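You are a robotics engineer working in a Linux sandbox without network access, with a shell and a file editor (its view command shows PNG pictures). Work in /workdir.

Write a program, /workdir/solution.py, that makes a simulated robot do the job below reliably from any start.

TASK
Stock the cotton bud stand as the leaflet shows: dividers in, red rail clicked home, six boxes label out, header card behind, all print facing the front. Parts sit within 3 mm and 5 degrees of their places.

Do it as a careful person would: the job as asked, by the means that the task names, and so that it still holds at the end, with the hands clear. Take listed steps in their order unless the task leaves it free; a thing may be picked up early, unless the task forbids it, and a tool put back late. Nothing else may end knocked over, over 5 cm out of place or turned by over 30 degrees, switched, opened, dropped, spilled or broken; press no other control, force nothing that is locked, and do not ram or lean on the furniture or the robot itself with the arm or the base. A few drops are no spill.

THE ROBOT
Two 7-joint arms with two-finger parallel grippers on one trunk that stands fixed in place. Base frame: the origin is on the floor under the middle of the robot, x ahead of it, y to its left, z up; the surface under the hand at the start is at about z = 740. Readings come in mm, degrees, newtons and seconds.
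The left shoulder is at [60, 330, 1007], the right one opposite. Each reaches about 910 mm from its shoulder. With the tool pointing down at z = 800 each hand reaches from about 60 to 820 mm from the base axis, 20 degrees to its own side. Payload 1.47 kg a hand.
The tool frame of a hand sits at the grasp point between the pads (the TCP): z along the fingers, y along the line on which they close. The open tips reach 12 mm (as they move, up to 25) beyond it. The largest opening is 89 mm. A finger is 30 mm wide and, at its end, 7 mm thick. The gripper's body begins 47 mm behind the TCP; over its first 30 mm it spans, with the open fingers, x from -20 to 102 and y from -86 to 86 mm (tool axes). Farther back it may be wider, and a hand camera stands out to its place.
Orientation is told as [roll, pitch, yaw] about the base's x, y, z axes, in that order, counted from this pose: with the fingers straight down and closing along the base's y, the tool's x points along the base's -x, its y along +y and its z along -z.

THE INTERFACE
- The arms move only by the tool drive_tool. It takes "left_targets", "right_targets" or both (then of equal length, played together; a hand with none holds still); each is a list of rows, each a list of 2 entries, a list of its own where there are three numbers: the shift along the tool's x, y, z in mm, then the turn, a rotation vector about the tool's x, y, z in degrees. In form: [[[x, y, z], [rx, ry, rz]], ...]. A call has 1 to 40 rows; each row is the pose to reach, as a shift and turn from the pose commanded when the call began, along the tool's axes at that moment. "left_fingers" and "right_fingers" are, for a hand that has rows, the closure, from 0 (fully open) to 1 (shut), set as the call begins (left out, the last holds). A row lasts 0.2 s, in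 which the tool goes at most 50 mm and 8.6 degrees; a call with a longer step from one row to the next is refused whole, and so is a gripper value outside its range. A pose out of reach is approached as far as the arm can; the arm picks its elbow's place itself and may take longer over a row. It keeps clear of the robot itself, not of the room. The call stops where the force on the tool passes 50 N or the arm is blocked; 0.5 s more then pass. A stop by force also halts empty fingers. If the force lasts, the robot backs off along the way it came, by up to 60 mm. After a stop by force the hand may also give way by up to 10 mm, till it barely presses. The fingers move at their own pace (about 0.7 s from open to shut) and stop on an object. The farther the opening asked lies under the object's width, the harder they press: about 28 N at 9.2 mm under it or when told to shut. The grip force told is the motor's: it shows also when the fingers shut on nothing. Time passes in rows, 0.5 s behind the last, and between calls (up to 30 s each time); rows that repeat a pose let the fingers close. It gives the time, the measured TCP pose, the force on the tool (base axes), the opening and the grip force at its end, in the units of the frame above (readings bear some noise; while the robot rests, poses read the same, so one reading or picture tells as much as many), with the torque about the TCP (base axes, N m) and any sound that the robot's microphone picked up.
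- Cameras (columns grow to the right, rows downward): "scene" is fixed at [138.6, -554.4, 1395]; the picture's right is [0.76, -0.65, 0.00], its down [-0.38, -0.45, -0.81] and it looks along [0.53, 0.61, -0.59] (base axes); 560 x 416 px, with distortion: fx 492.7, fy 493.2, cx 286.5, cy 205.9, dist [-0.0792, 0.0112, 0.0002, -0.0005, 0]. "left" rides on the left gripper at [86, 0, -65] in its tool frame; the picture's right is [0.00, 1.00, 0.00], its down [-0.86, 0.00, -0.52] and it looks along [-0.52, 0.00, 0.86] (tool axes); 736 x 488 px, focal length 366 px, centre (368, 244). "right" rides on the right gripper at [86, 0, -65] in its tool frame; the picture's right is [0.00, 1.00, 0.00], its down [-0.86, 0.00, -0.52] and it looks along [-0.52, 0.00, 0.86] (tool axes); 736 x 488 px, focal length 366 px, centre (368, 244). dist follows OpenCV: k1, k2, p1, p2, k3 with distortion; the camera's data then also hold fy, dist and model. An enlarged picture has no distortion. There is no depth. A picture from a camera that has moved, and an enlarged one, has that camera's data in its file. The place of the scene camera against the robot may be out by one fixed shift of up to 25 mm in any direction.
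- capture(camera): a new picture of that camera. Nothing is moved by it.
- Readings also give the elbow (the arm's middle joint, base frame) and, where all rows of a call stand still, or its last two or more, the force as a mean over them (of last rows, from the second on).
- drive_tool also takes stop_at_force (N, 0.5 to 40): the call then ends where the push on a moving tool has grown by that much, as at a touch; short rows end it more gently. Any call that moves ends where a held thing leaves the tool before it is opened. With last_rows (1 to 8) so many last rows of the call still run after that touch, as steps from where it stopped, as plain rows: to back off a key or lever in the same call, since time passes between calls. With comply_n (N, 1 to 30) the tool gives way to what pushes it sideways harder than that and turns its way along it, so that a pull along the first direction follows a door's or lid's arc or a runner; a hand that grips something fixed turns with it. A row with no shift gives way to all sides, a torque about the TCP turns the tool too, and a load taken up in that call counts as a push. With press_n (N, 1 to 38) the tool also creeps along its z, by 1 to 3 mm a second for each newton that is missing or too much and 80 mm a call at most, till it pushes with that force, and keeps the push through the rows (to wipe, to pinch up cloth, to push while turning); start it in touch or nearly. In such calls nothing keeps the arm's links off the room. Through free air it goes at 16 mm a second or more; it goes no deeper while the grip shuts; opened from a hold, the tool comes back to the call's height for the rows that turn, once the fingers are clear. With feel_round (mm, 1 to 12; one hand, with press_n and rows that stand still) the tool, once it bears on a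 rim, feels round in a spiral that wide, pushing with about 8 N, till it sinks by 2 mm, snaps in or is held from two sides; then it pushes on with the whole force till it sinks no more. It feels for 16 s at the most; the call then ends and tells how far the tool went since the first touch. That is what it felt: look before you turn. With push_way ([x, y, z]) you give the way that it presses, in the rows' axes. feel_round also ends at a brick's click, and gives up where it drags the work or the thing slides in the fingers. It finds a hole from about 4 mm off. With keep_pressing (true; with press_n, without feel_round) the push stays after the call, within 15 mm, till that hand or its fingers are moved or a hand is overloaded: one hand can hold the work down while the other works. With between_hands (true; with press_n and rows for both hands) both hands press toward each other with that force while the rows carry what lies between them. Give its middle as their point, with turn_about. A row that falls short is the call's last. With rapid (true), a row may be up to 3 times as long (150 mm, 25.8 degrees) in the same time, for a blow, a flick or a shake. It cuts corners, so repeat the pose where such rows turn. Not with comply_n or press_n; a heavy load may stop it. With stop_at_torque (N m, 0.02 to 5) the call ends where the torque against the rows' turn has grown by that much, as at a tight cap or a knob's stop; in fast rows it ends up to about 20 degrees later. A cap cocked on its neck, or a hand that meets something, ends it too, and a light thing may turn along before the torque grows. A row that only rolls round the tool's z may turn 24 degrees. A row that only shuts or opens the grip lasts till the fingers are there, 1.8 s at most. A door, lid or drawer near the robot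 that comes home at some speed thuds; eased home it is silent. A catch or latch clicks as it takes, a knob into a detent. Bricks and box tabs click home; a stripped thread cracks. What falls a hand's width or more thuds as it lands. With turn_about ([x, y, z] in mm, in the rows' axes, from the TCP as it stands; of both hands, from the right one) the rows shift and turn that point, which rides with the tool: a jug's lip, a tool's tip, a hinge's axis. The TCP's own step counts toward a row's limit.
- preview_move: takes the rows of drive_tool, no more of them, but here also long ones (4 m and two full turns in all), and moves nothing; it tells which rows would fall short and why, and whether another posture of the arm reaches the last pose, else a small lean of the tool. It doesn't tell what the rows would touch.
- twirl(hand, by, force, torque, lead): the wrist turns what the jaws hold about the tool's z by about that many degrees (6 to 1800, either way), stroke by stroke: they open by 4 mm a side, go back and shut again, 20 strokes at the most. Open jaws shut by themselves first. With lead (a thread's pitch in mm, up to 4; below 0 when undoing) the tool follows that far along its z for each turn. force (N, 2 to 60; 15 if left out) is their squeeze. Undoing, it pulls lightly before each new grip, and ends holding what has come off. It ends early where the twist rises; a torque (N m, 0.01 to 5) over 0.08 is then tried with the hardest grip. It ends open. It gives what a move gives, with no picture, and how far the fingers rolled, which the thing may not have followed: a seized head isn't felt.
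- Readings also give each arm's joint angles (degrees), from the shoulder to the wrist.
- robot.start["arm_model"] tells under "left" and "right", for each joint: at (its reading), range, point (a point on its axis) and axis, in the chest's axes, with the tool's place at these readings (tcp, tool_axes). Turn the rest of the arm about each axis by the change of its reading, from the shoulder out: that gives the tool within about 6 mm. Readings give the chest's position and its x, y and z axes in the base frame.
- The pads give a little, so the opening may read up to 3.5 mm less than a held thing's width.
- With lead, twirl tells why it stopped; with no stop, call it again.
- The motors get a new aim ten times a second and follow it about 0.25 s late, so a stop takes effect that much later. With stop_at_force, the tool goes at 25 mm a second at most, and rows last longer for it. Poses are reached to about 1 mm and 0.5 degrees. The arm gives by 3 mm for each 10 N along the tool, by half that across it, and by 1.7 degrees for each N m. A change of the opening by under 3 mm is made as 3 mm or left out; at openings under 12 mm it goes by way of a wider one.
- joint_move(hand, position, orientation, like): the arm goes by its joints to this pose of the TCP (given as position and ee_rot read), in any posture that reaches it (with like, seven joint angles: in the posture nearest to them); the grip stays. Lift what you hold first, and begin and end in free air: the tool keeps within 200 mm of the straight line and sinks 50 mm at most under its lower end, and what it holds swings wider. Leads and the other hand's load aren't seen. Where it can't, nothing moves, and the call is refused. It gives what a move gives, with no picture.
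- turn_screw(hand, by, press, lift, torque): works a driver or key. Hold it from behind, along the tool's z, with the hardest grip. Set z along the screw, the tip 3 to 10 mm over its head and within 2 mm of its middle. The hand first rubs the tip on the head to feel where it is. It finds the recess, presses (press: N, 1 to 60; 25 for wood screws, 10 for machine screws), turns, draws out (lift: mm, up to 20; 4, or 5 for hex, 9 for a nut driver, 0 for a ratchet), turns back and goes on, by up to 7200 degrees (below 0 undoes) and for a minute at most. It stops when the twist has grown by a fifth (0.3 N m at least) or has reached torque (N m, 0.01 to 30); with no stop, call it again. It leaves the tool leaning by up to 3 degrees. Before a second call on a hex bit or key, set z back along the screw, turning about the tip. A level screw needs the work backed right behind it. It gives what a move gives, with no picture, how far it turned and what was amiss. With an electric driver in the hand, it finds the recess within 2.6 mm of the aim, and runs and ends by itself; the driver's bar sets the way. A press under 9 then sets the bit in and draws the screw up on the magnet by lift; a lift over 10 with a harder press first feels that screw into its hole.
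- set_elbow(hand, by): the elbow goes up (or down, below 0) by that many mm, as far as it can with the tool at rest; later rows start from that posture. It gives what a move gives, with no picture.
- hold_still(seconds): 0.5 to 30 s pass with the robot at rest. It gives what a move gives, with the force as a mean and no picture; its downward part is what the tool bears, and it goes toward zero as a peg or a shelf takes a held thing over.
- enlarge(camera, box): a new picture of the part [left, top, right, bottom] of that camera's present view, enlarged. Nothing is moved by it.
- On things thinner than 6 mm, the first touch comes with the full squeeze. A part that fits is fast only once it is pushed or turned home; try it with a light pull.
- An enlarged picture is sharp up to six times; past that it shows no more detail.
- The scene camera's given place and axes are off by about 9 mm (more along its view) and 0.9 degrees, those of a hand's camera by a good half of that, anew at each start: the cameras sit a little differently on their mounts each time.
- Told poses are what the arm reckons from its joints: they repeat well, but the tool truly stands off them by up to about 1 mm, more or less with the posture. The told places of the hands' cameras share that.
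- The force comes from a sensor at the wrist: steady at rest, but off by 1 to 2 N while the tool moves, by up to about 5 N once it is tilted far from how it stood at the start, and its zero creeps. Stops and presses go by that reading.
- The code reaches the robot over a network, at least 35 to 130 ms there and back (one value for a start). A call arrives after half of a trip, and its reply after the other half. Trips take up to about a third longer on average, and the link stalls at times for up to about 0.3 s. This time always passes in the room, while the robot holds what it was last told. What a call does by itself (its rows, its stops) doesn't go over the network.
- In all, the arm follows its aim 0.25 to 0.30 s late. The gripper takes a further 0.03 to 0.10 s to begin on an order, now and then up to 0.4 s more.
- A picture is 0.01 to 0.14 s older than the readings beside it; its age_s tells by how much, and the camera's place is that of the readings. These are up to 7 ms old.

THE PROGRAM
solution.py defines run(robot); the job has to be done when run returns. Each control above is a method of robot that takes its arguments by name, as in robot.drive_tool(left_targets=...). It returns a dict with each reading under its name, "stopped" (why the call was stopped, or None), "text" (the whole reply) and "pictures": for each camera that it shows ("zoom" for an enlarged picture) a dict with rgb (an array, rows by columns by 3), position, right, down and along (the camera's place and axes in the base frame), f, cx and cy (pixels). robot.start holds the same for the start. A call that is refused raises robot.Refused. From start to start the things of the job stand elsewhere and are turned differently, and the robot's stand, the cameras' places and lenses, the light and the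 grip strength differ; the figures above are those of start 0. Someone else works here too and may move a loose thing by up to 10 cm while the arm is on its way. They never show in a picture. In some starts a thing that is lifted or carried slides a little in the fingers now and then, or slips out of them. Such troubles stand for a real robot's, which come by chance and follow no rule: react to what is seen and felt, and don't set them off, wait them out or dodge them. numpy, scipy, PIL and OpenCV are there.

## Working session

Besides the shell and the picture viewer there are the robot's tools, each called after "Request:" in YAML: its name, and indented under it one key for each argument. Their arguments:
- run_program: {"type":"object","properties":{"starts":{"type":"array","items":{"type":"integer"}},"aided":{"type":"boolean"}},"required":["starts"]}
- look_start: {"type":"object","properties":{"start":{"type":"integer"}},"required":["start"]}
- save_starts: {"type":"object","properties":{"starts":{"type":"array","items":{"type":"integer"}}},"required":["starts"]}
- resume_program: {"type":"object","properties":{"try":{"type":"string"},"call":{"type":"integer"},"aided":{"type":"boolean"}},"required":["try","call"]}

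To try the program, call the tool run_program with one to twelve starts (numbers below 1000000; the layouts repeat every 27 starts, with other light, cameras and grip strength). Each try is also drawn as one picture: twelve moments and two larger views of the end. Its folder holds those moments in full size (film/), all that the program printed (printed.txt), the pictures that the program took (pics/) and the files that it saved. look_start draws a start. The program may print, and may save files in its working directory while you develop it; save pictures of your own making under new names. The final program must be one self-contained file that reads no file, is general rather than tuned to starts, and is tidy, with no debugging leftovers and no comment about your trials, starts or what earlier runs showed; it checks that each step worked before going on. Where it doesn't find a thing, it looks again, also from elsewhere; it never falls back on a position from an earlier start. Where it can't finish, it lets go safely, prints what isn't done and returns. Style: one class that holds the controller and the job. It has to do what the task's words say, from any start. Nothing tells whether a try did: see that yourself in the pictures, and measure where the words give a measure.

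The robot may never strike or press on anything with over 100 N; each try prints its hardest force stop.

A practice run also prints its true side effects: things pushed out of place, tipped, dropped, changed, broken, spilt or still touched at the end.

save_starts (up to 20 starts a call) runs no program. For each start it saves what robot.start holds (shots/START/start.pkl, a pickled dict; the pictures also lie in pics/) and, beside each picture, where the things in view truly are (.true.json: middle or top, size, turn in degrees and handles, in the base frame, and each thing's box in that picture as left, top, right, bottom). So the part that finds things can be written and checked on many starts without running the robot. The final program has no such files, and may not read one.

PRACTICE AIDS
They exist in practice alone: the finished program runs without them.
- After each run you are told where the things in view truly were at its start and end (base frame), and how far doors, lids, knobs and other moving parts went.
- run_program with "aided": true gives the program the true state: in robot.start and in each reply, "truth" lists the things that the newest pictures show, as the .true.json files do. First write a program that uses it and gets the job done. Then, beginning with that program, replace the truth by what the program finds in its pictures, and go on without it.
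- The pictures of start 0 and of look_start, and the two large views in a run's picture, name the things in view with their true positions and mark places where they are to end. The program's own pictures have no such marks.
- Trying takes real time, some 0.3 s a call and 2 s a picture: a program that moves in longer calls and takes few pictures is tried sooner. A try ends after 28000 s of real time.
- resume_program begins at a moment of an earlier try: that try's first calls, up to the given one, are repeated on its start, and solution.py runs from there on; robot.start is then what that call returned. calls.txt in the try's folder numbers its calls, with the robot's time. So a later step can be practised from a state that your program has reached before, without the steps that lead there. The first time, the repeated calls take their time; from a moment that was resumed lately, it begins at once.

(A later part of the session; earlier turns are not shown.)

```bash
cd /workdir && cat src/b_motion.py
```

```text
class Stocker:
    """Drives both arms, keeps a model of the table, and does the job."""

    def __init__(self, robot):
        self.robot = robot
        self.state = robot.start
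        chest = frame(*np.array(self.state['chest axes']), self.state['chest position'])
        self.arms, self.mount = {}, {}
        for hand in HANDS:
            model, picture = self.state['arm_model'][hand], self.state['pictures'][hand]
            self.arms[hand] = Record(
                at=np.radians(model['at']), limits=np.radians(model['range']) + np.radians([7, -7]),
                points=carry(chest, model['point']), axes=unit(model['axis'] @ chest[:3, :3].T),
                tool=chest @ frame(*np.array(model['tool_axes']), model['tcp']))
            camera = frame(picture['right'], picture['down'], picture['along'], picture['position'])
            self.mount[hand] = inv(self.tool(hand)) @ from_step(to_step(camera))
        self.aimed = {hand: self.tool(hand) for hand in HANDS}
        self.white, self.calibrated, self.things, self.failed = {}, [], {}, []
        self.fences = [block((280, 1200), (-1200, 1200), (TABLE, TABLE + 210)),
                       block((800, 1200), (-1200, 1200), (TABLE, TABLE + 280))]
        self.slots = self.places()
        self.held, self.surveyed, self.inspected, self.setbacks = None, False, False, 0

    # ---- The robot ----

    def tool(self, hand):
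        turned = Rotation.from_euler('xyz', self.state[hand + '_ee_rot'], degrees=True).as_matrix()
        return frame(*(turned @ TOOL_DOWN).T, self.state[hand + '_position'])

    def joints(self, hand):
        return np.radians(self.state[hand + '_joint angles'])

    def opening(self, hand):
        return int(np.clip(round(self.state[hand + '_grip_width']), 0, 88))

    def force(self, hand):
        return np.array(self.state[hand + '_wrist_force'])

    def holds(self, hand):
        return self.held is not None and self.held.hand == hand

    def call(self, control, goals=None, **arguments):
        """Uses a control, notes what each hand was last told, and notices when the held part is gone."""
        self.state = getattr(self.robot, control)(**arguments)
        for hand, goal in (goals or {}).items():
            mm, degrees = gap(self.tool(hand), goal)
            short = (mm > 3 or degrees > 2) and np.linalg.norm(self.force(hand)) < 4
            self.aimed[hand] = self.tool(hand) if short or self.state['stopped'] else goal
        if self.held:
            hand, part, grasp = self.held.hand, self.held.part, self.held.grasp
            part.pose = self.tool(hand) @ inv(grasp.tool)
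            if (f'({hand} hand): the held thing left' in (self.state['stopped'] or '')
                    or self.state[hand + '_grip_width'] < grasp.width * 0.6):
                self.lay(part, part.pose)
                self.held, self.failed, part.lost = None, [], True
                raise RuntimeError(f'the {part.name} slipped out of the fingers')

    def settle(self, seconds=0.5):
        self.call('hold_still', seconds=seconds)

    def play(self, hand, way, touch=None, opening=None):
        """Goes through poses, one a row; tells whether it got to the last one unstopped."""
        more = {'stop_at_force': touch} if touch else {}
        if opening is not None:
            more[hand + '_fingers'] = float(np.clip(1 - opening / FULL_OPENING, 0, 1))
        for first in range(0, len(way), 40):
            poses = way[first:first + 40]
            rows = [to_step(inv(self.aimed[hand]) @ pose).reshape(2, 3).tolist() for pose in poses]
            self.call('drive_tool', {hand: poses[-1]}, **{hand + '_targets': rows}, **more)
            if self.aimed[hand] is not poses[-1]:
                return False
        return True

    def drive(self, hand, goal, pace=25.0, touch=None, opening=None):
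        """Goes straight to a pose, at pace mm a row; tells whether it got there unstopped."""
        return self.play(hand, between(self.aimed[hand], goal, pace, min(pace / 2, 7.0)), touch, opening)

    def move(self, hand, goal, pace=25.0, touch=None, opening=None):
        """Goes straight to a pose through free air."""
        self.arrive(hand, goal, self.drive(hand, goal, pace, touch, opening))

    def arrive(self, hand, goal, unstopped):
        mm, degrees = gap(self.tool(hand), goal)
        if not unstopped or mm > 5 or degrees > 2.5:
            raise RuntimeError(f'the {hand} hand did not get through')

    def trim(self, hand, goal, point):
        """Makes up for what the arm has missed of a pose, as it shows at a point of the tool frame."""
        for _ in range(4):
            miss = carry(goal, point) - carry(self.tool(hand), point)
            if np.linalg.norm(miss[:2]) < 0.12:
                break
            self.drive(hand, shift(*miss[:2]) @ self.aimed[hand])

    def fingers(self, hand, opening):
        self.play(hand, [self.aimed[hand]] * 3, opening=opening)

    # ---- Kinematics ----

    def forward(self, hand, joints):
        """The tool's pose, and a point on and the direction of each joint's axis."""
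        arm, pose, points, axes = self.arms[hand], np.eye(4), [], []
        for point, axis, angle in zip(arm.points, arm.axes, np.degrees(joints - arm.at)):
            points.append(carry(pose, point))
            axes.append(pose[:3, :3] @ axis)
            pose = pose @ turn(axis, angle, point)
        return pose @ arm.tool, np.array(points), np.array(axes)

    def solve(self, hand, goal, joints, ease=0):
        """Joint angles for a pose, or None; the first ease steps also raise the elbow."""
        for step in range(ease + 20):
            tool, points, axes = self.forward(hand, joints)
            twist = cv2.Rodrigues(goal[:3, :3] @ tool[:3, :3].T)[0].ravel()
            error = np.r_[(goal[:3, 3] - tool[:3, 3]) / 300, twist]
            if step >= ease and np.linalg.norm(error) < 5e-4:
                return joints
            jacobian = np.vstack([np.cross(axes, tool[:3, 3] - points).T / 300, axes.T])
            pull = -joints * Z[[0, 0, 2, 0, 0, 0, 0]] * (step < ease)
            change = pull + jacobian.T @ np.linalg.solve(
                jacobian @ jacobian.T + 2e-4 * np.eye(6), error - jacobian @ pull)
            change *= min(1, 0.5 / (np.abs(change).max() + 1e-9))
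            joints = np.clip(joints + change, *self.arms[hand].limits.T)
        return None

    def postures(self, hand, goal):
        """Joint angles that reach a pose with the elbow up and the wrist not flipped over."""
        arm = self.arms[hand]
        wrist = carry(goal, (0, 0, -247)) - arm.points[0]
        for forearm, extra in product(np.radians([0, 70, -70]), (0, 2 * np.pi)):
            seed = np.array([np.arctan2(wrist[1], wrist[0]) * arm.axes[0, 2], 0.2, 0, 1.6, forearm, 1.0, 0])
            spin = inv(self.forward(hand, seed)[0]) @ goal
            seed[6] = np.arctan2(spin[0, 1] - spin[1, 0], spin[0, 0] + spin[1, 1])
            if extra and abs(seed[6]) < 2.2:
                continue
            seed[6] -= extra * np.sign(seed[6])
            joints = self.solve(hand, goal, seed, ease=10)
            if joints is not None and abs(joints[2]) < 0.7 and abs(joints[4]) < 2.0 and abs(joints[6]) < 2.8:
                yield joints

    def stretch(self, hand, tools):
        """The least distance from shoulder to wrist that these poses ask for."""
        tools = np.asarray(tools)
        flange = tools[..., :3, 3] - 247 * tools[..., :3, 2] - self.arms[hand].points[0]
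        along = (flange * tools[..., :3, 2]).sum(-1)
        return np.hypot(along, np.sqrt(np.abs((flange ** 2).sum(-1) - along ** 2)) - 76)

    def off_column(self, hand, points):
        """How far points lie from the column under an arm's shoulder, and from the other arm's upright part."""
        own, other = (points - self.arms[each].points[0] for each in (hand, OTHER[hand]))
        return np.minimum(np.linalg.norm(np.maximum(own, (-np.inf, -np.inf, 0)), axis=-1),
                          np.linalg.norm(other[..., :2], axis=-1) - 25)

    # ---- Room to move ----

    def limb(self, hand, joints, opening):
        """The bulk of a forearm and its hand in a posture."""
        tool, points, _ = self.forward(hand, joints)
        along = unit(points[4] - points[3])
        across = unit(np.cross(along, X + Y / 3 + Z / 7))
        return joined([(FOREARM, frame(along, across, np.cross(along, across), points[3])), (gripper(opening), tool)])

    def obstacles(self, hand, *but, arm=True):
        """All that a hand must keep clear of, but for the named things and what it holds."""
        but += (self.held.part.name,) if self.holds(hand) else ()
        placed = [(thing.model, thing.pose) for thing in self.things.values()
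                  if thing.name not in but and not thing.lost]
        placed.append((bulk([block((150, 1500), (-1500, 1500), (0, TABLE))] + self.fences, 1e4), np.eye(4)))
        if arm:
            other = OTHER[hand]
            limb = self.limb(other, self.joints(other), self.opening(other))
            placed.append((limb, self.tool(other) @ inv(self.forward(other, self.joints(other))[0])))
        return joined(placed)

    def arm_clear(self, hand, joints, around):
        """Whether the forearm stays off the things around, and the wrist off the columns."""
        points = self.forward(hand, joints)[1]
        return (self.off_column(hand, points[4]) > COLUMN
                and distance(np.linspace(points[3], points[4], 8), around.solids).min() > 62)

    def follow(self, hand, joints, tools, around):
        """The joint angles at the end of straight moves through these poses, or None."""
        for a, b in zip(tools, tools[1:]):
            for pose in between(a, b, 70, 12):
                joints = self.solve(hand, pose, joints)
                if joints is None or not self.arm_clear(hand, joints, around):
                    return None
        return joints

    def posture_for(self, hand, tools, around):
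        """Joint angles at the first pose from which the arm gets through the others, or None."""
        for joints in self.postures(hand, tools[0]):
            if self.arm_clear(hand, joints, around) and self.follow(hand, joints, tools, around) is not None:
                return joints
        return None

    def traveller(self, hand):
        """A hand as it is about to set out: its pose, its posture, and its bulk with that of its load."""
        load = [(self.held.part.model, inv(self.held.grasp.tool))] if self.holds(hand) else []
        return Record(hand=hand, pose=self.tool(hand), joints=self.joints(hand), loaded=bool(load),
                      bulk=joined([(gripper(self.opening(hand)), np.eye(4))] + load))

    def sweep(self, hand, first, last, loaded=False):
        """The tool's poses between two postures; a load goes straight, and turns about the vertical."""
        shares = np.linspace(0, 1, int(np.abs(last - first).max() / 0.06) + 2)
        tools = [self.forward(hand, first + share * (last - first))[0] for share in shares]
        if not loaded:
            return tools
        spin = sum(to_step(b @ inv(a))[5] for a, b in zip(tools, tools[1:]))
        tilt, way = to_step(inv(turn(Z, spin) @ tools[0]) @ tools[-1])[3:], (tools[-1] - tools[0])[:3, 3]
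        shares = np.linspace(0, 1, int(max(np.linalg.norm(way) / 20, (abs(spin) + np.linalg.norm(tilt)) / 6)) + 2)
        return [shift(*way * t) @ turn(Z, spin * t, tools[0][:3, 3]) @ tools[0] @ turn(tilt, t) for t in shares]

    def exits(self, hand, pose, mover, around):
        """Ways from a pose out into free air that need no turning, the cheapest first."""
        along = unit(np.cross(pose[:3, 1], Z) + 1e-3 * pose[:3, 2] * (1, 1, 0))
        axes = np.array([30 * along, 30 * np.cross(Z, along), 16 * Z])
        least, farthest = min(clearance(mover, [pose], around) - 1.5, 8), max(self.stretch(hand, pose), WRIST_REACH)
        queue, done, ends = [(0.0, (0, 0, 0), None, [pose, pose])], set(), []
        while queue and queue[0][0] < 420:
            cost, cell, _, way = heapq.heappop(queue)
            if cell in done or cost and self.stretch(hand, way[-1]) > farthest:
                continue
            room = clearance(mover, between(*way[-2:], 12, 5), around, 20)
            if room < least:
                continue
            done.add(cell)
            end = way[-1][:3, 3]
            if (all(np.linalg.norm(end - other) > 12 + cost / 4 for other in ends)
                    and clearance(mover, way[-1:], around, 20) >= 20):
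                ends.append(end)
                yield Record(cost=cost, way=way, least=least, end=end, joints=None, tried=False)
            for step in product((0, 1, -1), (0, 1, -1), (0, 1, 2)):
                onward = tuple(np.add(cell, step))
                if onward not in done:
                    price = np.linalg.norm(step @ axes) * (1 + (20 - room) / 25)
                    heapq.heappush(queue, (cost + price, onward, cell, way + [shift(*onward @ axes) @ pose]))

    def open_up(self, hand, exit_, joints, mover, around):
        """Straightens a way out, and tells whether the arm can follow it."""
        if not exit_.tried:
            way, rest = exit_.way[:1], exit_.way[2:]
            while rest:
                far = next(k for k in range(len(rest) - 1, -1, -1) if k == 0 or clearance(
                    mover, between(way[-1], rest[k], 12, 5), around) >= exit_.least)
                way, rest = way + [rest[far]], rest[far + 1:]
            exit_.way, exit_.joints, exit_.tried = way, self.follow(hand, joints, way, around), True
        return exit_.joints is not None

    def route(self, traveller, goal, posture, around):
        """A way to a pose: out into free air, across, and in again; or None."""
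        hand, mover = traveller.hand, traveller.bulk
        sources = [self.exits(hand, pose, mover, around) for pose in (traveller.pose, goal)]
        outs, ins, refused = [], [], set()
        for number in (1, 5, 15, 45):
            for known, source in zip((outs, ins), sources):
                known += islice(source, number - len(known))
            pairs = sorted(product(outs, ins), key=lambda pair: (
                pair[0].cost + pair[1].cost + 0.7 * np.linalg.norm(pair[0].end - pair[1].end)))
            for out, into in pairs:
                if ((id(out), id(into)) in refused or not self.open_up(hand, out, traveller.joints, mover, around)
                        or not self.open_up(hand, into, posture, mover, around)):
                    continue
                refused.add((id(out), id(into)))
                tools = self.sweep(hand, out.joints, into.joints, traveller.loaded)
                order = np.argsort((np.arange(len(tools)) + 2) % 5, kind='stable')
                if any(clearance(mover, [tools[i]], around, 17) < 17 for i in order):
                    continue
                if (self.follow(hand, out.joints, tools, around) is not None if traveller.loaded else all(
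                        self.arm_clear(hand, joints, around) for joints in np.linspace(out.joints, into.joints, 12))):
                    return Record(out=out, into=into, tools=tools)
        return None

    def travel(self, hand, goal, posture):
        """Takes a hand and its load to a pose; failing a direct route, it goes home first, and then the other hand."""
        if max(gap(self.tool(hand), goal)) < 2:
            return
        self.failed.append((hand, goal))
        for next_ in (hand, OTHER[hand], None):
            route = self.route(self.traveller(hand), goal, posture, self.obstacles(hand))
            if route:
                self.pass_along(hand, route)
                self.failed.pop()
                return
            if next_ == hand or next_ and not self.holds(next_):
                self.go_home(next_)
        raise RuntimeError(f'the {hand} hand has no free route')

    def failures(self, hand, tools):
        """How often, in the present step, a hand has failed to get to a pose like each of these."""
        return sum((np.linalg.norm(tools[..., :3, 3] - pose[:3, 3], axis=-1) < 70)
                   & ((tools[..., :3, :3] * pose[:3, :3]).sum((-1, -2)) > 2.8)
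                   for which, pose in self.failed if which == hand)

    def pass_along(self, hand, route):
        for pose in route.out.way[1:]:
            self.move(hand, pose, pace=12)
        first, last, end = route.out.joints, route.into.joints, route.into.way[-1]
        if self.holds(hand):
            self.arrive(hand, end, self.play(hand, route.tools[1:-1] + [end]))
        else:
            turns = np.abs(last - first) * (1, 1, 1, 1, 1, 1, 0.4)
            for joints in np.linspace(first, last, int(turns.max()) + 2)[1:]:
                self.swing(hand, end if np.allclose(joints, last) else self.forward(hand, joints)[0], joints)
        for pose in route.into.way[-2::-1]:
            self.move(hand, pose, pace=12)

    def swing(self, hand, pose, joints):
        """Goes to a pose by the joints, or in rows along the same way where that is refused."""
        try:
            self.call('joint_move', {hand: pose}, hand=hand, position=pose[:3, 3].tolist(),
                      orientation=roll_pitch_yaw(pose).tolist(), like=np.degrees(joints).tolist())
        except self.robot.Refused:
            tools = [self.aimed[hand]] + self.sweep(hand, self.joints(hand), joints)[1:-1] + [pose]
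            self.play(hand, [step for a, b in zip(tools, tools[1:]) for step in between(a, b, 45, 8)])
        self.arrive(hand, pose, not self.state['stopped'])

    def home(self, hand):
        pose = shift(400, 330 * SIDE[hand], TABLE + 420) @ turn(Z, 180) @ frame(*TOOL_DOWN, 0 * X)
        return pose, next(self.postures(hand, pose))

    def at_home(self, hand):
        return max(gap(self.tool(hand), self.home(hand)[0])) < 5

    def go_home(self, hand):
        """Takes a hand up and to its own side, if there is a route."""
        if not self.at_home(hand):
            route = self.route(self.traveller(hand), *self.home(hand), self.obstacles(hand))
            if route:
                self.pass_along(hand, route)

    def aim(self, hand, target, eye, spin=0):
        """Brings a hand's camera near to eye, looking at target, its wrist spun by about so much."""
        around, mover, options = self.obstacles(hand), self.traveller(hand).bulk, []
        toward = unit((self.arms[hand].points[0] - target) * (1, 1, 0))
        for nearer, higher, extra in product((0, 50, 100, 160, 230), (0, 50, 110, 180), (0, 20, -20, 45, -45, 80, -80)):
            place = eye + nearer * toward + higher * Z
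            along = unit(target - place)
            right = unit(np.cross(along, Z - toward))
            camera = frame(right, np.cross(along, right), along, place) @ turn(Z, spin + extra)
            pose = camera @ turn(X, -5) @ inv(self.mount[hand])
            options.append((nearer + higher + abs(extra) * 1.5 + 200 * self.failures(hand, pose), pose))
        for _, pose in sorted(options, key=lambda option: option[0]):
            if self.stretch(hand, pose) < WRIST_REACH - 10 and clearance(mover, [pose], around, 35) >= 35:
                posture = self.posture_for(hand, [pose], around)
                if posture is not None:
                    return self.travel(hand, pose, posture)
        raise RuntimeError(f'the {hand} camera has no place to look from')
```

```bash
cd /workdir && cat src/e_planning.py src/h_job.py
```

```text
    # ---- Planning a grasp for both ends of a trip ----

    @staticmethod
    def places():
        """The places in the stand, in the leaflet's order, each with the ways that lead into it.

        A way lists the part's poses in the stand's frame, from above the place to where it is let
        go; at its mouth, the part's lead is about to enter. Long plates enter with a corner first.
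        Leaning forward on the way leaves the fingers room behind a box, and spares the arm some reach.
        """
        def slot(kind, place, ways, lead=0 * X):
            return Record(kind=kind, place=place, ways=ways, lead=lead, part=None, sits=None)

        def way(place, steps, mouth, lead=0 * X):
            poses = [shift(x, y, z - place[2, 3]) @ place @ turn(Y, -tilt, lead) for x, y, z, tilt in steps]
            return [Record(poses=poses, mouth=mouth, cost=0)]

        slots = []
        for x in (LANE / 2, -LANE / 2):
            place = shift(x, -1.6, DIVIDER_SEAT) @ turn(Z, 90)
            steps = [(0, y, z, 0) for y, z in ((-3.5, HIGH_FLOOR + 28), (-3.5, HIGH_FLOOR + 3), (-3.5, LOW_FLOOR - 3),
                                               (0, LOW_FLOOR - 3), (0, DIVIDER_SEAT))]
            slots.append(slot('divider', place, way(place, steps, 1), 30 * X))
        place, lead = shift(0, GROOVE_Y, RAIL_SEAT), -169 * X
        steps = ((4.5, -6, LOW_FLOOR + 26, 3.6), (4.5, -6, LOW_FLOOR + 3, 3.6), (4.5, 0, LOW_FLOOR + 3, 3.6),
                 (4.5, 0, LOW_FLOOR - 4, 3.6), (-3, 0, LOW_FLOOR - 4, 3.6), (-2.8, 0, LOW_FLOOR - 6, 0),
                 (-2.6, 0, RAIL_SEAT + 1, 0))
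        slots.append(slot('rail', place, way(place, steps, 2, lead), lead))
        for front, back, floor, wall, over in ((1.15, 48.6, HIGH_FLOOR, RIB, DIVIDER_SEAT + 108),
                                               (GROOVE_Y + 3, -20.05, LOW_FLOOR, RAIL_SEAT + 32 - LOW_FLOOR, 98)):
            for x in (0, -LANE - 0.1, LANE + 0.1):
                ways = []
                for lean in (0, 3, 6, 8, 10, 12, 16, 20, 24):
                    overhang = wall * np.tan(np.radians(lean))
                    play = max((back - front - 43 - overhang) / 2, 0.9)
                    steps = [(play, over + 20), (play, over)] + [(play, floor + 2), (-1, floor + 2)] * int(overhang > 2.5)
                    poses = [shift(x, front + overhang + y, z) @ turn(X, lean) @ shift(y=21.5)
                             for y, z in steps + [(steps[-1][0], floor)]]
                    if overhang < 4:
                        ways.append(Record(poses=poses, mouth=1, cost=(lean + 2 * overhang) / 7))
                slots.append(slot('box', shift(x, (front + back) / 2, floor), ways))
        place, lead = shift(0, CARD_Y, CARD_SEAT), -100 * X
        steps = ((2.5, 0, HIGH_FLOOR + 95, 2), (2.5, 0, HIGH_FLOOR + 3, 2), (2.5, 0, HIGH_FLOOR - 4, 2),
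                 (-1.5, 0, HIGH_FLOOR - 4, 2), (-1.5, 0, HIGH_FLOOR - 5, 0), (0, 0, CARD_SEAT, 0))
        ways = way(place, steps, 1, lead)
        ways[0].poses[0] = ways[0].poses[0] @ turn(X, 12)
        ways[0].poses[-1] = ways[0].poses[-1] @ turn(X, 0.6, 15 * Z)
        return slots + [slot('card', place, ways, lead)]

    def ways_into(self, slot, stand=None):
        stand = self.things['stand'].pose if stand is None else stand
        return [Record(**dict(vars(way), poses=[stand @ pose for pose in way.poses])) for way in slot.ways]

    def spots(self, part):
        """Ways to set a part down on free table near the stand: a box upright or on one end, a plate leaning low."""
        stand, taken, ways = self.things['stand'].pose, [], []
        stances = {(0, 0): 0, (0, 90): 5, (0, -90): 5} if part.kind == 'box' else {
            (lean, tilt): 4 - abs(lean) / 20 for lean in (-80, -50, 0, 50, 80) for tilt in (0, 90, 180, 270)}
        around = joined([(thing.model, thing.pose) for thing in self.things.values() if thing is not part]
                        + [(bulk(self.fences, 1e4), np.eye(4))])
        places = block(np.arange(360, 700, 20), np.arange(-400, 540, 20), [TABLE])
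        room = distance(places + 8 * Z, around.solids)
        costs = (np.linalg.norm(places - centre(part), axis=1) / 300 + np.abs(places - stand[:3, 3])[:, 1] / 200
                 + places[:, 0] / 300 - np.minimum(room, 110) / 30)
        for i in np.argsort(costs):
            if room[i] > 45 and len(taken) < 4 and all(np.linalg.norm(places[i] - other) > 90 for other in taken):
                taken.append(places[i])
                for yaw, ((lean, tilt), price) in product(np.arange(-180, 180, 30), stances.items()):
                    pose = frame(*levelled(stand)[:3, :3].T, places[i]) @ turn(Z, yaw) @ turn(X, lean) @ turn(Y, tilt)
                    pose = pose @ shift(*-part.model.middle)
                    pose = shift(z=TABLE - carry(pose, part.model.corners)[:, 2].min()) @ pose
                    if clearance(part.model, [pose], around, 25) >= 22:
                        ways.append(Record(poses=[shift(z=22) @ pose, pose], mouth=0,
                                           cost=costs[i] - costs.min() + (price or abs(yaw) / 60)))
        return ways

    def approaches(self, part, anyhow):
        """The poses in which the fingers meet a part and lift it, clear of the stand if it is in there.

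        Anyhow, they may meet a far box askew, as if it leaned toward the robot.
        """
        found, rise, stand = [], LIFT[part.kind], joined([(SHAPES['stand'], self.things['stand'].pose)])
        while part.astray and rise < 70 and clearance(part.model, [shift(z=rise) @ part.pose], stand) < 0:
            rise += 10
        for lean in (0, 5, -5, 10, -10, 15, -15, 20, -20) if anyhow and part.kind == 'box' and not part.astray else [0]:
            pose = (part.pose if part.astray else upright(part.pose)) @ turn(X, lean, 60 * Z)
            found.append(Record(poses=[pose, shift(z=rise) @ pose], lean=lean, cost=abs(lean) / 5))
        return found

    def effort(self, hand, way, tools, reach=WRIST_REACH):
        """What a way costs with each of these grasps; infinite where the arm cannot get there from above."""
        tools = np.array([pose @ tools for pose in way.poses])
        stretch = self.stretch(hand, tools).max(0)
        nearest = self.off_column(hand, tools[..., :3, 3] - 247 * tools[..., :3, 2]).min(0)
        lowest = (tools[..., 2, :3] @ BODY_CORNERS.T + tools[..., 2, 3:]).min((0, -1))
        tilt = np.degrees(np.arccos(np.clip(-tools[-1, ..., 2, 2], -1, 1)))
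        cost = (way.cost + tilt / 40 + np.maximum(tilt - 50, 0) / 25 + np.maximum(stretch - 620, 0) / 25
                + 2 * self.failures(hand, tools[0]))
        return np.where((stretch < reach) & (nearest > COLUMN + 20) & (tilt < 92) & (lowest > TABLE), cost, np.inf)

    def plan_take(self, hand, thing, grasp, ways, around, budget=np.inf, room=3.0):
        """The cheapest free way to close the fingers on a part with this grasp, or None.

        A grasp by the very tips is for a plate that lies flat; they then go down to what it lies on.
        """
        own, stub = joined([(thing.model, thing.pose)]), 5 * (grasp.depth < 6)
        for way in ways:
            cost = float(self.effort(hand, way, grasp.tool, UTMOST_REACH))
            tool, lifted = (pose @ grasp.tool for pose in way.poses)
            if cost >= budget or clearance(gripper(grasp.width, stub), [tool], around) < room:
                continue
            for spare in (22, 32, 45, 14, 10) if thing.kind == 'box' else (20, 14, 10, 7):
                opening = min(grasp.width + spare, 88)
                mover, before = gripper(opening, stub), tool @ shift(z=-grasp.depth - 22)
                deepest = tool @ shift(z=(fingertip(grasp.width) - fingertip(opening)) * (stub > 0))
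                entry = between(before, deepest, 10, 5)[::-1]
                if (clearance(gripper(opening), [tool], own) >= min(4, spare / 2.5)
                        and clearance(mover, entry[:1], around) >= room
                        and clearance(mover, entry + [before, lifted], around) >= room):
                    return Record(way=way, tools=[before, tool, lifted], opening=opening,
                                  cost=cost + (spare < 20) * 0.4 + (spare < 10) * 2)
        return None

    def puts(self, hand, kind, grasp, ways, around, budget=np.inf, room=3.0):
        """Free ways to bring a part so held to its place, the cheapest first."""
        costs = [float(self.effort(hand, way, grasp.tool, UTMOST_REACH)) for way in ways]
        for i in np.argsort(costs)[:16]:
            if costs[i] >= budget:
                break
            tools = [pose @ grasp.tool for pose in ways[i].poses]
            if clearance(gripper(grasp.width), tools[::-1], around) < room + 0.5:
                continue
            away = tools[-1] @ shift(z=-grasp.depth - 14)
            wanted = 14 + int(150 * abs(tools[-1][2, 1])) * (kind == 'box')
            for spare in (wanted, 22, 14, 10, 7) if kind == 'box' else (14, 10):
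                opening = min(grasp.width + min(spare, wanted), 88)
                if clearance(gripper(opening), between(away, tools[-1], 12, 5), around) >= room - 0.5:
                    yield Record(way=ways[i], tools=tools + [away], opening=opening, cost=costs[i] + (spare < 10) * 0.3)
                    break

    def reachable(self, hand, moves, around):
        """The first of these moves that the arm gets through, with its posture; or None."""
        for move in moves:
            move.posture = self.posture_for(hand, move.tools, around)
            if move.posture is not None:
                return move
        return None

    def way_for(self, hand, kind, grasp, ways, around, room):
        return self.reachable(hand, self.puts(hand, kind, grasp, ways, around, room=room), around)

    def connects(self, hand, part, grasp, take, put, around):
        """Whether there is a route from where a part is lifted to where it is put, and to a part astray at all."""
        bulk_ = joined([(gripper(grasp.width), np.eye(4)), (part.model, inv(grasp.tool))])
        lifted = Record(hand=hand, pose=take.tools[-1], joints=self.follow(hand, take.posture, take.tools, around),
                        loaded=True, bulk=bulk_)
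        pose, joints = self.home(hand)
        empty = Record(hand=hand, pose=pose, joints=joints, loaded=False, bulk=gripper(take.opening))
        return (self.route(lifted, put.tools[0], put.posture, around)
                and (not part.astray or self.route(empty, take.tools[0], take.posture, self.obstacles(hand, arm=False))))

    def plan(self, hand, part, ways, budget=12.0, anyhow=False, routed=True):
        """The cheapest grasp with which a hand can take a part and bring it along one of the ways, or None."""
        options, around, best = grasps(part.kind, anyhow), self.obstacles(hand, part.name, arm=False), None
        tools = np.array([grasp.tool for grasp in options])
        approaches = self.approaches(part, anyhow)
        taking = np.min([self.effort(hand, way, tools) for way in approaches], axis=0)
        putting = np.full(len(options), np.inf)
        near = taking < budget
        for way in ways:
            putting[near] = np.minimum(putting[near], self.effort(hand, way, tools[near]))
        prices = np.array([grasp.cost for grasp in options])
        least = prices + taking + putting
        refusals = 0
        for i in np.argsort(least):
            if least[i] >= budget or refusals > 50:
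                break
            grasp = options[i]
            take = self.plan_take(hand, part, grasp, approaches, around, budget - prices[i] - putting[i])
            puts = take and self.puts(hand, part.kind, grasp, ways, around, budget - prices[i] - take.cost)
            first = puts and next(puts, None)
            if not first:
                continue
            put = self.reachable(hand, [take], around) and self.reachable(hand, chain([first], islice(puts, 5)), around)
            if not put:
                refusals += 1
                continue
            spin = abs(take.posture[6]) + abs(put.posture[6]) + abs(take.posture[6] - put.posture[6])
            cost = prices[i] + take.cost + put.cost + spin / 30
            if cost < budget:
                if routed and not self.connects(hand, part, grasp, take, put, around):
                    refusals += 7
                    continue
                best, budget = Record(hand=hand, part=part, grasp=grasp, take=take, put=put, anyhow=anyhow, cost=cost), cost - 0.1
        return best

    def choose(self, parts, ways, budget=12.0, anyhow=False):
        """The cheapest plan for any of these parts; no hand reaches far over to the other one's side."""
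        best = None
        for part, hand in product(parts, HANDS):
            if SIDE[hand] * (centre(part) - self.things['stand'].pose[:3, 3])[1] > -130:
                best = self.plan(hand, part, ways, best.cost if best else budget, anyhow) or best
        return best

    # ---- The job ----

    def sits(self, slot, views):
        """The pose in the stand of a slot's part if the views show it in its place, print to the front; or None."""
        part, place, foot = slot.part, self.things['stand'].pose @ slot.place, 12 * Z
        slack = (2, 2, 2, 1, 1, 1) if part.kind == 'box' else (2, 0.3, 2, 1, 1, 0.2)
        seen, = self.refine([moved(part, pose=place, pivot=foot, slack=np.array(slack))], views, 1.5, 2,
                            place @ shift(*foot) @ turn(Y, 90))
        self.note('check', seen, to_step(inv(place) @ seen.pose), self.printed(seen, views))
        mm, degrees = gap(place @ shift(z=38), self.right_way_round(seen, views) @ shift(z=38))
        return slot.place @ inv(place) @ seen.pose if seen.score > 0.55 and mm < 3.4 and degrees < 4 else None

    def admit(self, slot, views):
        """Makes a slot's part one with the stand if the views show it in its place; tells whether they do."""
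        slot.sits = self.sits(slot, views)
        slot.part.lost = slot.sits is None
        if slot.part.lost:
            self.things[slot.part.name] = slot.part
        else:
            self.things.pop(slot.part.name, None)
        self.restock()
        return not slot.part.lost

    def restock(self):
        self.things['stand'].model = stocked([(slot.part.model, slot.sits) for slot in self.slots if slot.sits is not None])

    def fetch(self, slot):
        """Picks up a part for a slot, or does what has to come first; a part that went astray goes first."""
        parts = [thing for thing in self.things.values() if thing.kind == slot.kind]
        for some in [[part] for part in parts if part.astray] + [[part for part in parts if not part.astray]]:
            plan = self.choose(some, self.ways_into(slot))
            if plan:
                return self.lift(plan)
            for part in sorted(some, key=lambda part: centre(part)[0]):
                if part.rest == 'card rest' and part.kind == 'divider' and self.card_in_rest():
                    return self.slide_card()
                ways = self.spots(part) if part.kind == 'box' else [Record(poses=[shift(z=120) @ part.pose], cost=0)]
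                plan = self.choose([part], ways, 25, anyhow=True)
                if plan:
                    self.lift(plan)
                    return self.set_down(plan.put) if part.kind == 'box' else None
        raise RuntimeError(f'no {slot.kind} can be brought to its place')

    def fill(self, slot):
        """Gets a part into a slot, changing the hold on it till one serves."""
        if slot is self.slots[3] and not self.held and self.setbacks < 3:
            self.draw_stand()
        for _ in range(7):
            if not self.held:
                self.fetch(slot)
            elif self.held.part.kind == slot.kind and self.way_for_held(self.ways_into(slot)):
                return self.insert(slot)
            elif self.held.part.kind != slot.kind or slot.kind == 'box':
                self.set_down()
            else:
                self.hand_over(slot)
        raise RuntimeError(f'no hold on a {slot.kind} serves')

    def inspect(self):
        """Looks the stocked stand over from both sides; a box or card that is not in its place counts as lost."""
        for hand in HANDS:
            self.watch(hand)
        views = self.sight_stand('left')
        for slot in self.slots[3:]:
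            slot.sits = None
            self.restock()
            self.admit(slot, views)
        self.inspected = True

    def advance(self):
        """Does the next step of the job; tells whether the job is done."""
        if not self.surveyed:
            self.take_stock()
            return False
        for slot in self.slots:
            if slot.part and slot.sits is None:
                slot.part.lost = True
        for thing in list(self.things.values()):
            if thing.lost:
                self.find_again(thing)
        for slot in self.slots:
            if slot.sits is None:
                self.inspected = False
                self.fill(slot)
                return False
        if not self.inspected:
            self.inspect()
            return False
        for hand in HANDS:
            self.go_home(hand)
        return True

    def give_up(self):
        """Sets down what is held, takes the hands clear, and tells what is not done."""
        if self.held:
            with suppress(RuntimeError, self.robot.Refused):
                self.set_down()
        if self.held:
            with suppress(RuntimeError, self.robot.Refused):
                self.drive(self.held.hand, shift(z=-500) @ self.aimed[self.held.hand], pace=5, touch=4)
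        if self.held:
            with suppress(RuntimeError, self.robot.Refused):
                self.let_go(self.held, min(self.held.grasp.width + 14, 88))
        for hand in HANDS:
            with suppress(RuntimeError, self.robot.Refused):
                self.go_home(hand)
        print('Not done:', ', '.join(slot.kind for slot in self.slots if slot.sits is None) or 'the last look')

    def work(self):
        """Does step after step, and tries again after a setback, but not without end."""
        for _ in range(50):
            try:
                if self.setbacks:
                    self.back_off()
                if self.advance():
                    print('The stand is stocked.')
                    return
                self.setbacks, self.failed = 0, []
            except (RuntimeError, self.robot.Refused) as trouble:
                print(f'Setback: {trouble}.')
                self.setbacks += 1
                if self.setbacks > 7:
                    break
        self.give_up()

    def note(self, *things):
        pass


def run(robot):
    Stocker(robot).work()
```

```bash
cd /workdir && cat src/f_hands.py
```

```text
    # ---- Taking and putting ----

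    def grab(self, plan):
        """Goes to a part, makes sure of where it and its neighbours are, and closes the fingers on it."""
        hand, part, grasp = plan.hand, plan.part, plan.grasp
        self.note('plan', part.name, hand, plan.cost, grasp.depth, grasp.width, to_step(grasp.tool))
        (self.go_home if part.astray else self.watch)(OTHER[hand])
        self.fingers(hand, plan.take.opening)
        self.travel(hand, plan.take.tools[0], plan.take.posture)
        self.settle()
        views = [self.picture(hand)]
        copies = self.refine(self.group(part), views)
        self.note('close look', *copies)
        if copies[0].score < (0.42 if part.rest else 0.55):
            part.lost = True
            raise RuntimeError(f'the {part.name} is not where it was')
        self.believe(copies, part)
        for other in self.things.values():
            if other.kind == 'box' and other is not part and self.setbacks < 3:
                copy = moved(other)
                self.fit([copy], views, (4, 2, 2))
                if copy.count > 90 and copy.score < 0.3:
                    other.lost = True
                    raise RuntimeError(f'the {other.name} is not where it was')
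        take = self.plan_take(hand, part, grasp, self.approaches(part, plan.anyhow), self.obstacles(hand, part.name), room=1.0)
        if take is None:
            self.failed.append((hand, plan.take.tools[1]))
            raise RuntimeError(f'the way to the {part.name} is not free')
        self.move(hand, take.tools[0], pace=8, opening=take.opening)
        self.pinch(hand, part, grasp, take)
        return take

    def believe(self, copies, part):
        """Takes over what a look at a part has shown; of the parts beside it, only a clear change."""
        for copy in copies:
            thing = self.things[copy.name]
            beside = thing.rest and thing is not part
            if copy.score > 0.55 and (not beside or np.linalg.norm(centre(copy) - centre(thing)) > 5):
                thing.pose = copy.pose

    def pinch(self, hand, part, grasp, take):
        """Goes in from before a part and closes the fingers on it; comes back out where that fails."""
        before, tool = take.tools[:2]
        if grasp.depth < 6:
            longer = fingertip(grasp.width) - fingertip(take.opening)
            there = (self.drive(hand, tool @ shift(z=-8), pace=4, touch=4)
                     and not self.drive(hand, tool @ shift(z=longer + 4), pace=0.6, touch=3))
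            there = there and carry(inv(tool), self.tool(hand)[:3, 3])[2] > longer - 2
            self.drive(hand, self.aimed[hand] @ shift(z=-longer - 0.5), pace=2)
        else:
            there = self.drive(hand, tool, pace=4, touch=4)
        if there and self.close_on(hand, part, grasp, take.way.lean):
            return
        self.failed.append((hand, tool))
        self.fingers(hand, take.opening)
        self.drive(hand, before, pace=6, touch=8)
        raise RuntimeError(f'the fingers did not close on the {part.name}')

    def close_on(self, hand, part, grasp, lean=0):
        """Closes the fingers, gently on a box; tells whether they hold the part.

        A box that is met askew may stay so or come straight; the width held tells which.
        """
        skews = np.radians(np.linspace(0, abs(lean), 6))
        widths = grasp.width * (np.cos(skews) + 1 / np.cos(skews)) / 2 + grasp.depth * np.tan(skews)
        for opening in np.arange(widths[-1] - 4, grasp.width - 8, -3.5) if part.kind == 'box' else [0]:
            self.fingers(hand, opening)
            if self.state[hand + '_grip_force'] > 11:
                break
        width = self.state[hand + '_grip_width']
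        wedge = part.kind == 'divider' and grasp.width > 4
        if not max(2, grasp.width - 3 - 8 * wedge) < width < widths[-1] + 3 + 3 * wedge:
            return False
        skew = turn(X, np.sign(lean) * np.degrees(np.interp(width, widths, skews)), 60 * Z)
        self.held = Record(hand=hand, part=part, grasp=Record(**dict(vars(grasp), tool=skew @ grasp.tool)))
        return True

    def lift(self, plan):
        take = self.grab(plan)
        plan.part.rest = None
        self.move(plan.hand, take.tools[2], pace=5, touch=15 if plan.part.astray else None)

    def let_go(self, held, opening):
        if self.held is held:
            self.held = None
        self.fingers(held.hand, opening)
        self.drive(held.hand, self.aimed[held.hand] @ shift(z=-held.grasp.depth - 14), pace=5)

    def way_for_held(self, ways):
        """How the part, as it is held now, can go along one of these ways; or None."""
        held = self.held
        return self.way_for(held.hand, held.part.kind, held.grasp, ways, self.obstacles(held.hand, arm=False), 1)

    def set_down(self, put=None):
        """Sets the held part down on the table, as planned if it is still held so."""
        hand, part = self.held.hand, self.held.part
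        put = (put and self.way_for_held([put.way])) or self.way_for_held(self.spots(part))
        if put is None:
            raise RuntimeError(f'there is no room to set the {part.name} down')
        self.travel(hand, put.tools[0], put.posture)
        self.drive(hand, shift(z=-6) @ put.tools[1], pace=2, touch=4)
        self.lay(part, put.way.poses[-1])
        self.let_go(self.held, put.opening)

    def card_in_rest(self):
        own = carry(inv(self.things['card rest'].pose), centre(self.things['card']))
        return abs(own[0]) < 65 and abs(own[1] - REST_SLOT) < 10 and own[2] > 90

    def slide_card(self):
        """Uncovers the divider beside the card: the card goes along its slot and up onto the slot's end."""
        card = self.things['card']

        def poses():
            rest = self.things['card rest'].pose
            slot = rest @ shift(y=carry(inv(rest), card.pose[:3, 3])[1]) @ turn(Z, 180 * (rest[0, 0] < 0))
            start = inv(slot) @ upright(card.pose)
            own = turn(Z, 180 * (start[0, 0] < 0))
            tilted = turn(Y, -np.degrees(np.arctan2(24, 93))) @ shift(100) @ own
            return [slot @ step for step in (shift(z=8) @ start, shift(start[0, 3] - 96, 0, 14) @ tilted,
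                                             shift(10, 0, 14) @ tilted, shift(10, 0, 6.8) @ tilted)]

        plan = self.plan('left', card, [Record(poses=poses(), cost=0)], routed=False)
        if plan is None:
            raise RuntimeError('the card is out of reach')
        self.grab(plan)
        *steps, last = poses()
        rise = 0
        for pose, pace in zip(steps, (3, 3, 5)):
            while not self.drive('left', shift(z=rise) @ pose @ plan.grasp.tool, pace, touch=4) and rise < 12:
                self.drive('left', shift(z=4) @ self.aimed['left'], pace=2)
                rise += 4
        self.drive('left', last @ plan.grasp.tool, pace=1.5, touch=3)
        self.let_go(self.held, 18)
        card.pose, card.slack = last, card.slack + (0, 0, 1.5, 0, 2, 0)
        self.settle()
        views = [self.picture('left'), self.picture('right', carry(last, card.model.corners))]
        seen, = self.refine([card], views[1:], 24, 8, last @ turn(X, 90))
        self.note('slid', seen, to_step(inv(last) @ seen.pose))
        if seen.score > 0.55 and gap(seen.pose, last)[0] > 5:
            card.pose = seen.pose
        self.believe(self.refine(self.group(card), views[:1], 4, 2), card)

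    def sight_stand(self, hand, focus=()):
        """Finds the stand as this hand reckons; gives its view, and the other hand's made to agree."""
        self.settle()
        stand = self.things['stand']
        views = [self.picture(hand), self.picture(OTHER[hand], np.vstack([carry(stand.pose, stand.model.corners), *focus]))]
        for span in (14, 110):
            whole, = self.refine([stand], views, span, span / 4)
            agreed = self.fit([whole], views, (5, 3, 2, 2), [FIXED, LOOSE])
            self.note('stand', span, whole, to_step(inv(views[1].camera) @ agreed[1].camera))
            if whole.score > 0.56:
                bare = moved(whole, model=Record(**dict(vars(SHAPES['stand']), solids=stand.model.solids)))
                agreed = self.fit([bare], agreed, (2, 2), [FIXED, (0.1, 0.02)])
                stand.pose = bare.pose if gap(bare.pose, whole.pose)[0] < 1.5 else whole.pose
                return agreed
        stand.lost = True
        raise RuntimeError('the stand is not where it was')

    def regard(self, views):
        """Finds how the held part sits in the fingers; the first view is the holding hand's."""
        tool, part, grasp = self.tool(self.held.hand), self.held.part, self.held.grasp
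        closing = np.abs(grasp.tool[:3, 1])
        loose = moved(part, pivot=grasp.tool[:3, 3], slack=np.r_[5 - 4.7 * closing, 0.2 + 3.8 * closing])
        for span, twist in ((24, 16), (50, 60)):
            held, = self.refine([loose], views, span, twist, tool @ turn(X, 90))
            self.fit([held], views, (3, 2, 2), [FIXED, (0.3, 0.05)])
            self.note('measured', self.things['stand'], held, to_step(inv(part.pose) @ held.pose))
            if held.score > 0.55:
                part.pose = self.right_way_round(held, views)
                self.held.grasp = Record(**dict(vars(grasp), tool=inv(part.pose) @ tool))
                return
        raise RuntimeError(f'the {part.name} is not to be seen in the hand')

    def measure(self):
        """Finds anew where the stand is and how the held part sits in the fingers."""
        part = self.held.part
        self.regard(self.sight_stand(self.held.hand, [carry(part.pose, part.model.corners)]))

    def way_in(self, slot):
        put = self.way_for_held(self.ways_into(slot))
        if put is None:
            raise RuntimeError(f'the {self.held.part.name} cannot be brought to its place as it is held')
        return put

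    def feel(self, hand, tools, across=None):
        """Follows poses till something stops the way down; a stop to the side moves the way over.

        A plate that bears on the rim of its slot is rubbed across it once, so that it drops in.
        """
        bias = self.aimed[hand] @ inv(tools[0])
        for before, tool in zip(tools, tools[1:]):
            sideways = abs((tool - before)[2, 3]) < 0.5
            if self.drive(hand, bias @ tool, pace=0.6 if sideways else 1.5, touch=4):
                continue
            if sideways:
                bias = shift(*(self.aimed[hand] - bias @ tool)[:2, 3]) @ bias
                continue
            if across is None or (self.tool(hand) - tools[-1])[2, 3] < 10:
                return
            self.note('rub', self.tool(hand)[2, 3] - tools[-1][2, 3])
            self.play(hand, [shift(*across * np.sin(angle) - 1.4 * Z) @ self.aimed[hand]
                             for angle in np.linspace(0, 2 * np.pi, 25)])
            if not self.drive(hand, bias @ tool, pace=1.5, touch=4):
                return

    def insert(self, slot):
        """Brings the held part over its place and feels it in, a little aside if it does not go."""
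        hand, part = self.held.hand, self.held.part
        put = self.way_in(slot)
        for _ in range(3):
            self.travel(hand, put.tools[0], put.posture)
            if self.setbacks or self.at_home(OTHER[hand]):
                self.watch(OTHER[hand])
            self.measure()
            put = self.way_in(slot)
            if max(gap(self.tool(hand), put.tools[0])) < 15:
                break
        for tool in put.tools[:put.way.mouth + 1]:
            self.move(hand, tool, pace=4, touch=5)
        for attempt, aside in enumerate((0, 0, 1, -1, 2, -2)):
            if attempt or slot.kind != 'box':
                self.measure()
                put = self.way_in(slot)
            offset = shift(*put.way.poses[-1][:3, 1] * aside * 0.6)
            mouth, *inside = [offset @ tool for tool in put.tools[put.way.mouth:-1]]
            self.move(hand, mouth, pace=4, touch=8)
            if slot.kind != 'box':
                self.trim(hand, mouth, carry(inv(self.held.grasp.tool), slot.lead))
            across = put.way.poses[-1][:3, 1] * RUB[slot.kind] if slot.kind in RUB else None
            self.feel(hand, [mouth] + inside + [shift(z=-4) @ inside[-1]], across)
            left = self.tool(hand)[2, 3] - inside[-1][2, 3]
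            self.note('stopped', left, to_step(inv(self.things['stand'].pose @ slot.place) @ part.pose))
            if left < (3.5 if slot.kind == 'box' else 6):
                break
            self.move(hand, shift(z=mouth[2, 3] - self.tool(hand)[2, 3]) @ self.aimed[hand], pace=4)
        else:
            raise RuntimeError(f'the {part.name} does not go in')
        if slot.kind == 'rail':
            self.click_home(hand)
        self.lay(part, self.things['stand'].pose @ slot.place)
        slot.part = part
        self.let_go(self.held, put.opening)
        if not self.admit(slot, self.sight_stand(hand, [carry(part.pose, part.model.corners)])):
            raise RuntimeError(f'the {part.name} does not sit in its place')

    def click_home(self, hand):
        """Presses the held rail down ever harder, till a light pull no longer lifts it."""
        for force in (18, 28, 40):
            self.drive(hand, shift(z=-25) @ self.aimed[hand], pace=1, touch=force)
            if not self.drive(hand, shift(z=4) @ self.aimed[hand], pace=0.5, touch=3):
                return
        raise RuntimeError('the rail does not click home')

    def card_stretch(self, stand):
        """How far the left arm has to reach, at best, to put the card into a stand that stands so."""
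        tools = np.array([grasp.tool for grasp in grasps('card') if grasp.depth > 25 and grasp.tool[2, 3] > 165
                          and grasp.tool[2, 2] < -0.7 and abs(grasp.tool[0, 3]) < 70])
        poses = self.ways_into(self.slots[-1], stand)[0].poses
        return np.max([self.stretch('left', pose @ tools) for pose in poses], axis=0).min()

    def draw_stand(self):
        """Pulls the left end of a stand nearer, behind its rail, till the card's slot is within reach."""
        stand = self.things['stand']
        first = stand.pose
        for _ in range(3):
            if self.card_stretch(stand.pose) < WRIST_REACH - 11:
                return
            around = joined([(thing.model, thing.pose) for thing in self.things.values() if thing is not stand])
            poses = [stand.pose]
            while (self.card_stretch(poses[-1]) > WRIST_REACH - 16 and gap(poses[-1], first)[0] < 38
                   and clearance(SHAPES['stand'], poses[-1:], around) > 6):
                poses.append(poses[-1] @ turn(Z, 0.5, 208 * X))
            if len(poses) < 3:
                return
            self.watch('right')
            self.fingers('left', 0)
            around = self.obstacles('left')
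            for spin in (180, 0):
                hook = shift(-135, GROOVE_Y + 19, LOW_FLOOR + 29) @ turn(Z, spin) @ frame(*TOOL_DOWN, 0 * X)
                above = shift(z=30) @ stand.pose @ hook
                posture = self.posture_for('left', [above, stand.pose @ hook, poses[-1] @ hook], around)
                if posture is not None:
                    break
            else:
                raise RuntimeError('the stand is out of reach')
            self.travel('left', above, posture)
            self.sight_stand('left')
            if gap(stand.pose, poses[0])[0] > 4:
                continue
            self.move('left', poses[0] @ hook, pace=4, touch=4)
            self.play('left', [pose @ shift(y=-3) @ hook for pose in poses], touch=25)
            self.note('pulled', len(poses), self.force('left'))
            stand.pose = poses[-1]
            self.drive('left', shift(*3 * stand.pose[:3, 1]) @ self.tool('left'), pace=3)
            self.move('left', shift(z=40) @ self.aimed['left'], pace=8)
            self.sight_stand('left')
```

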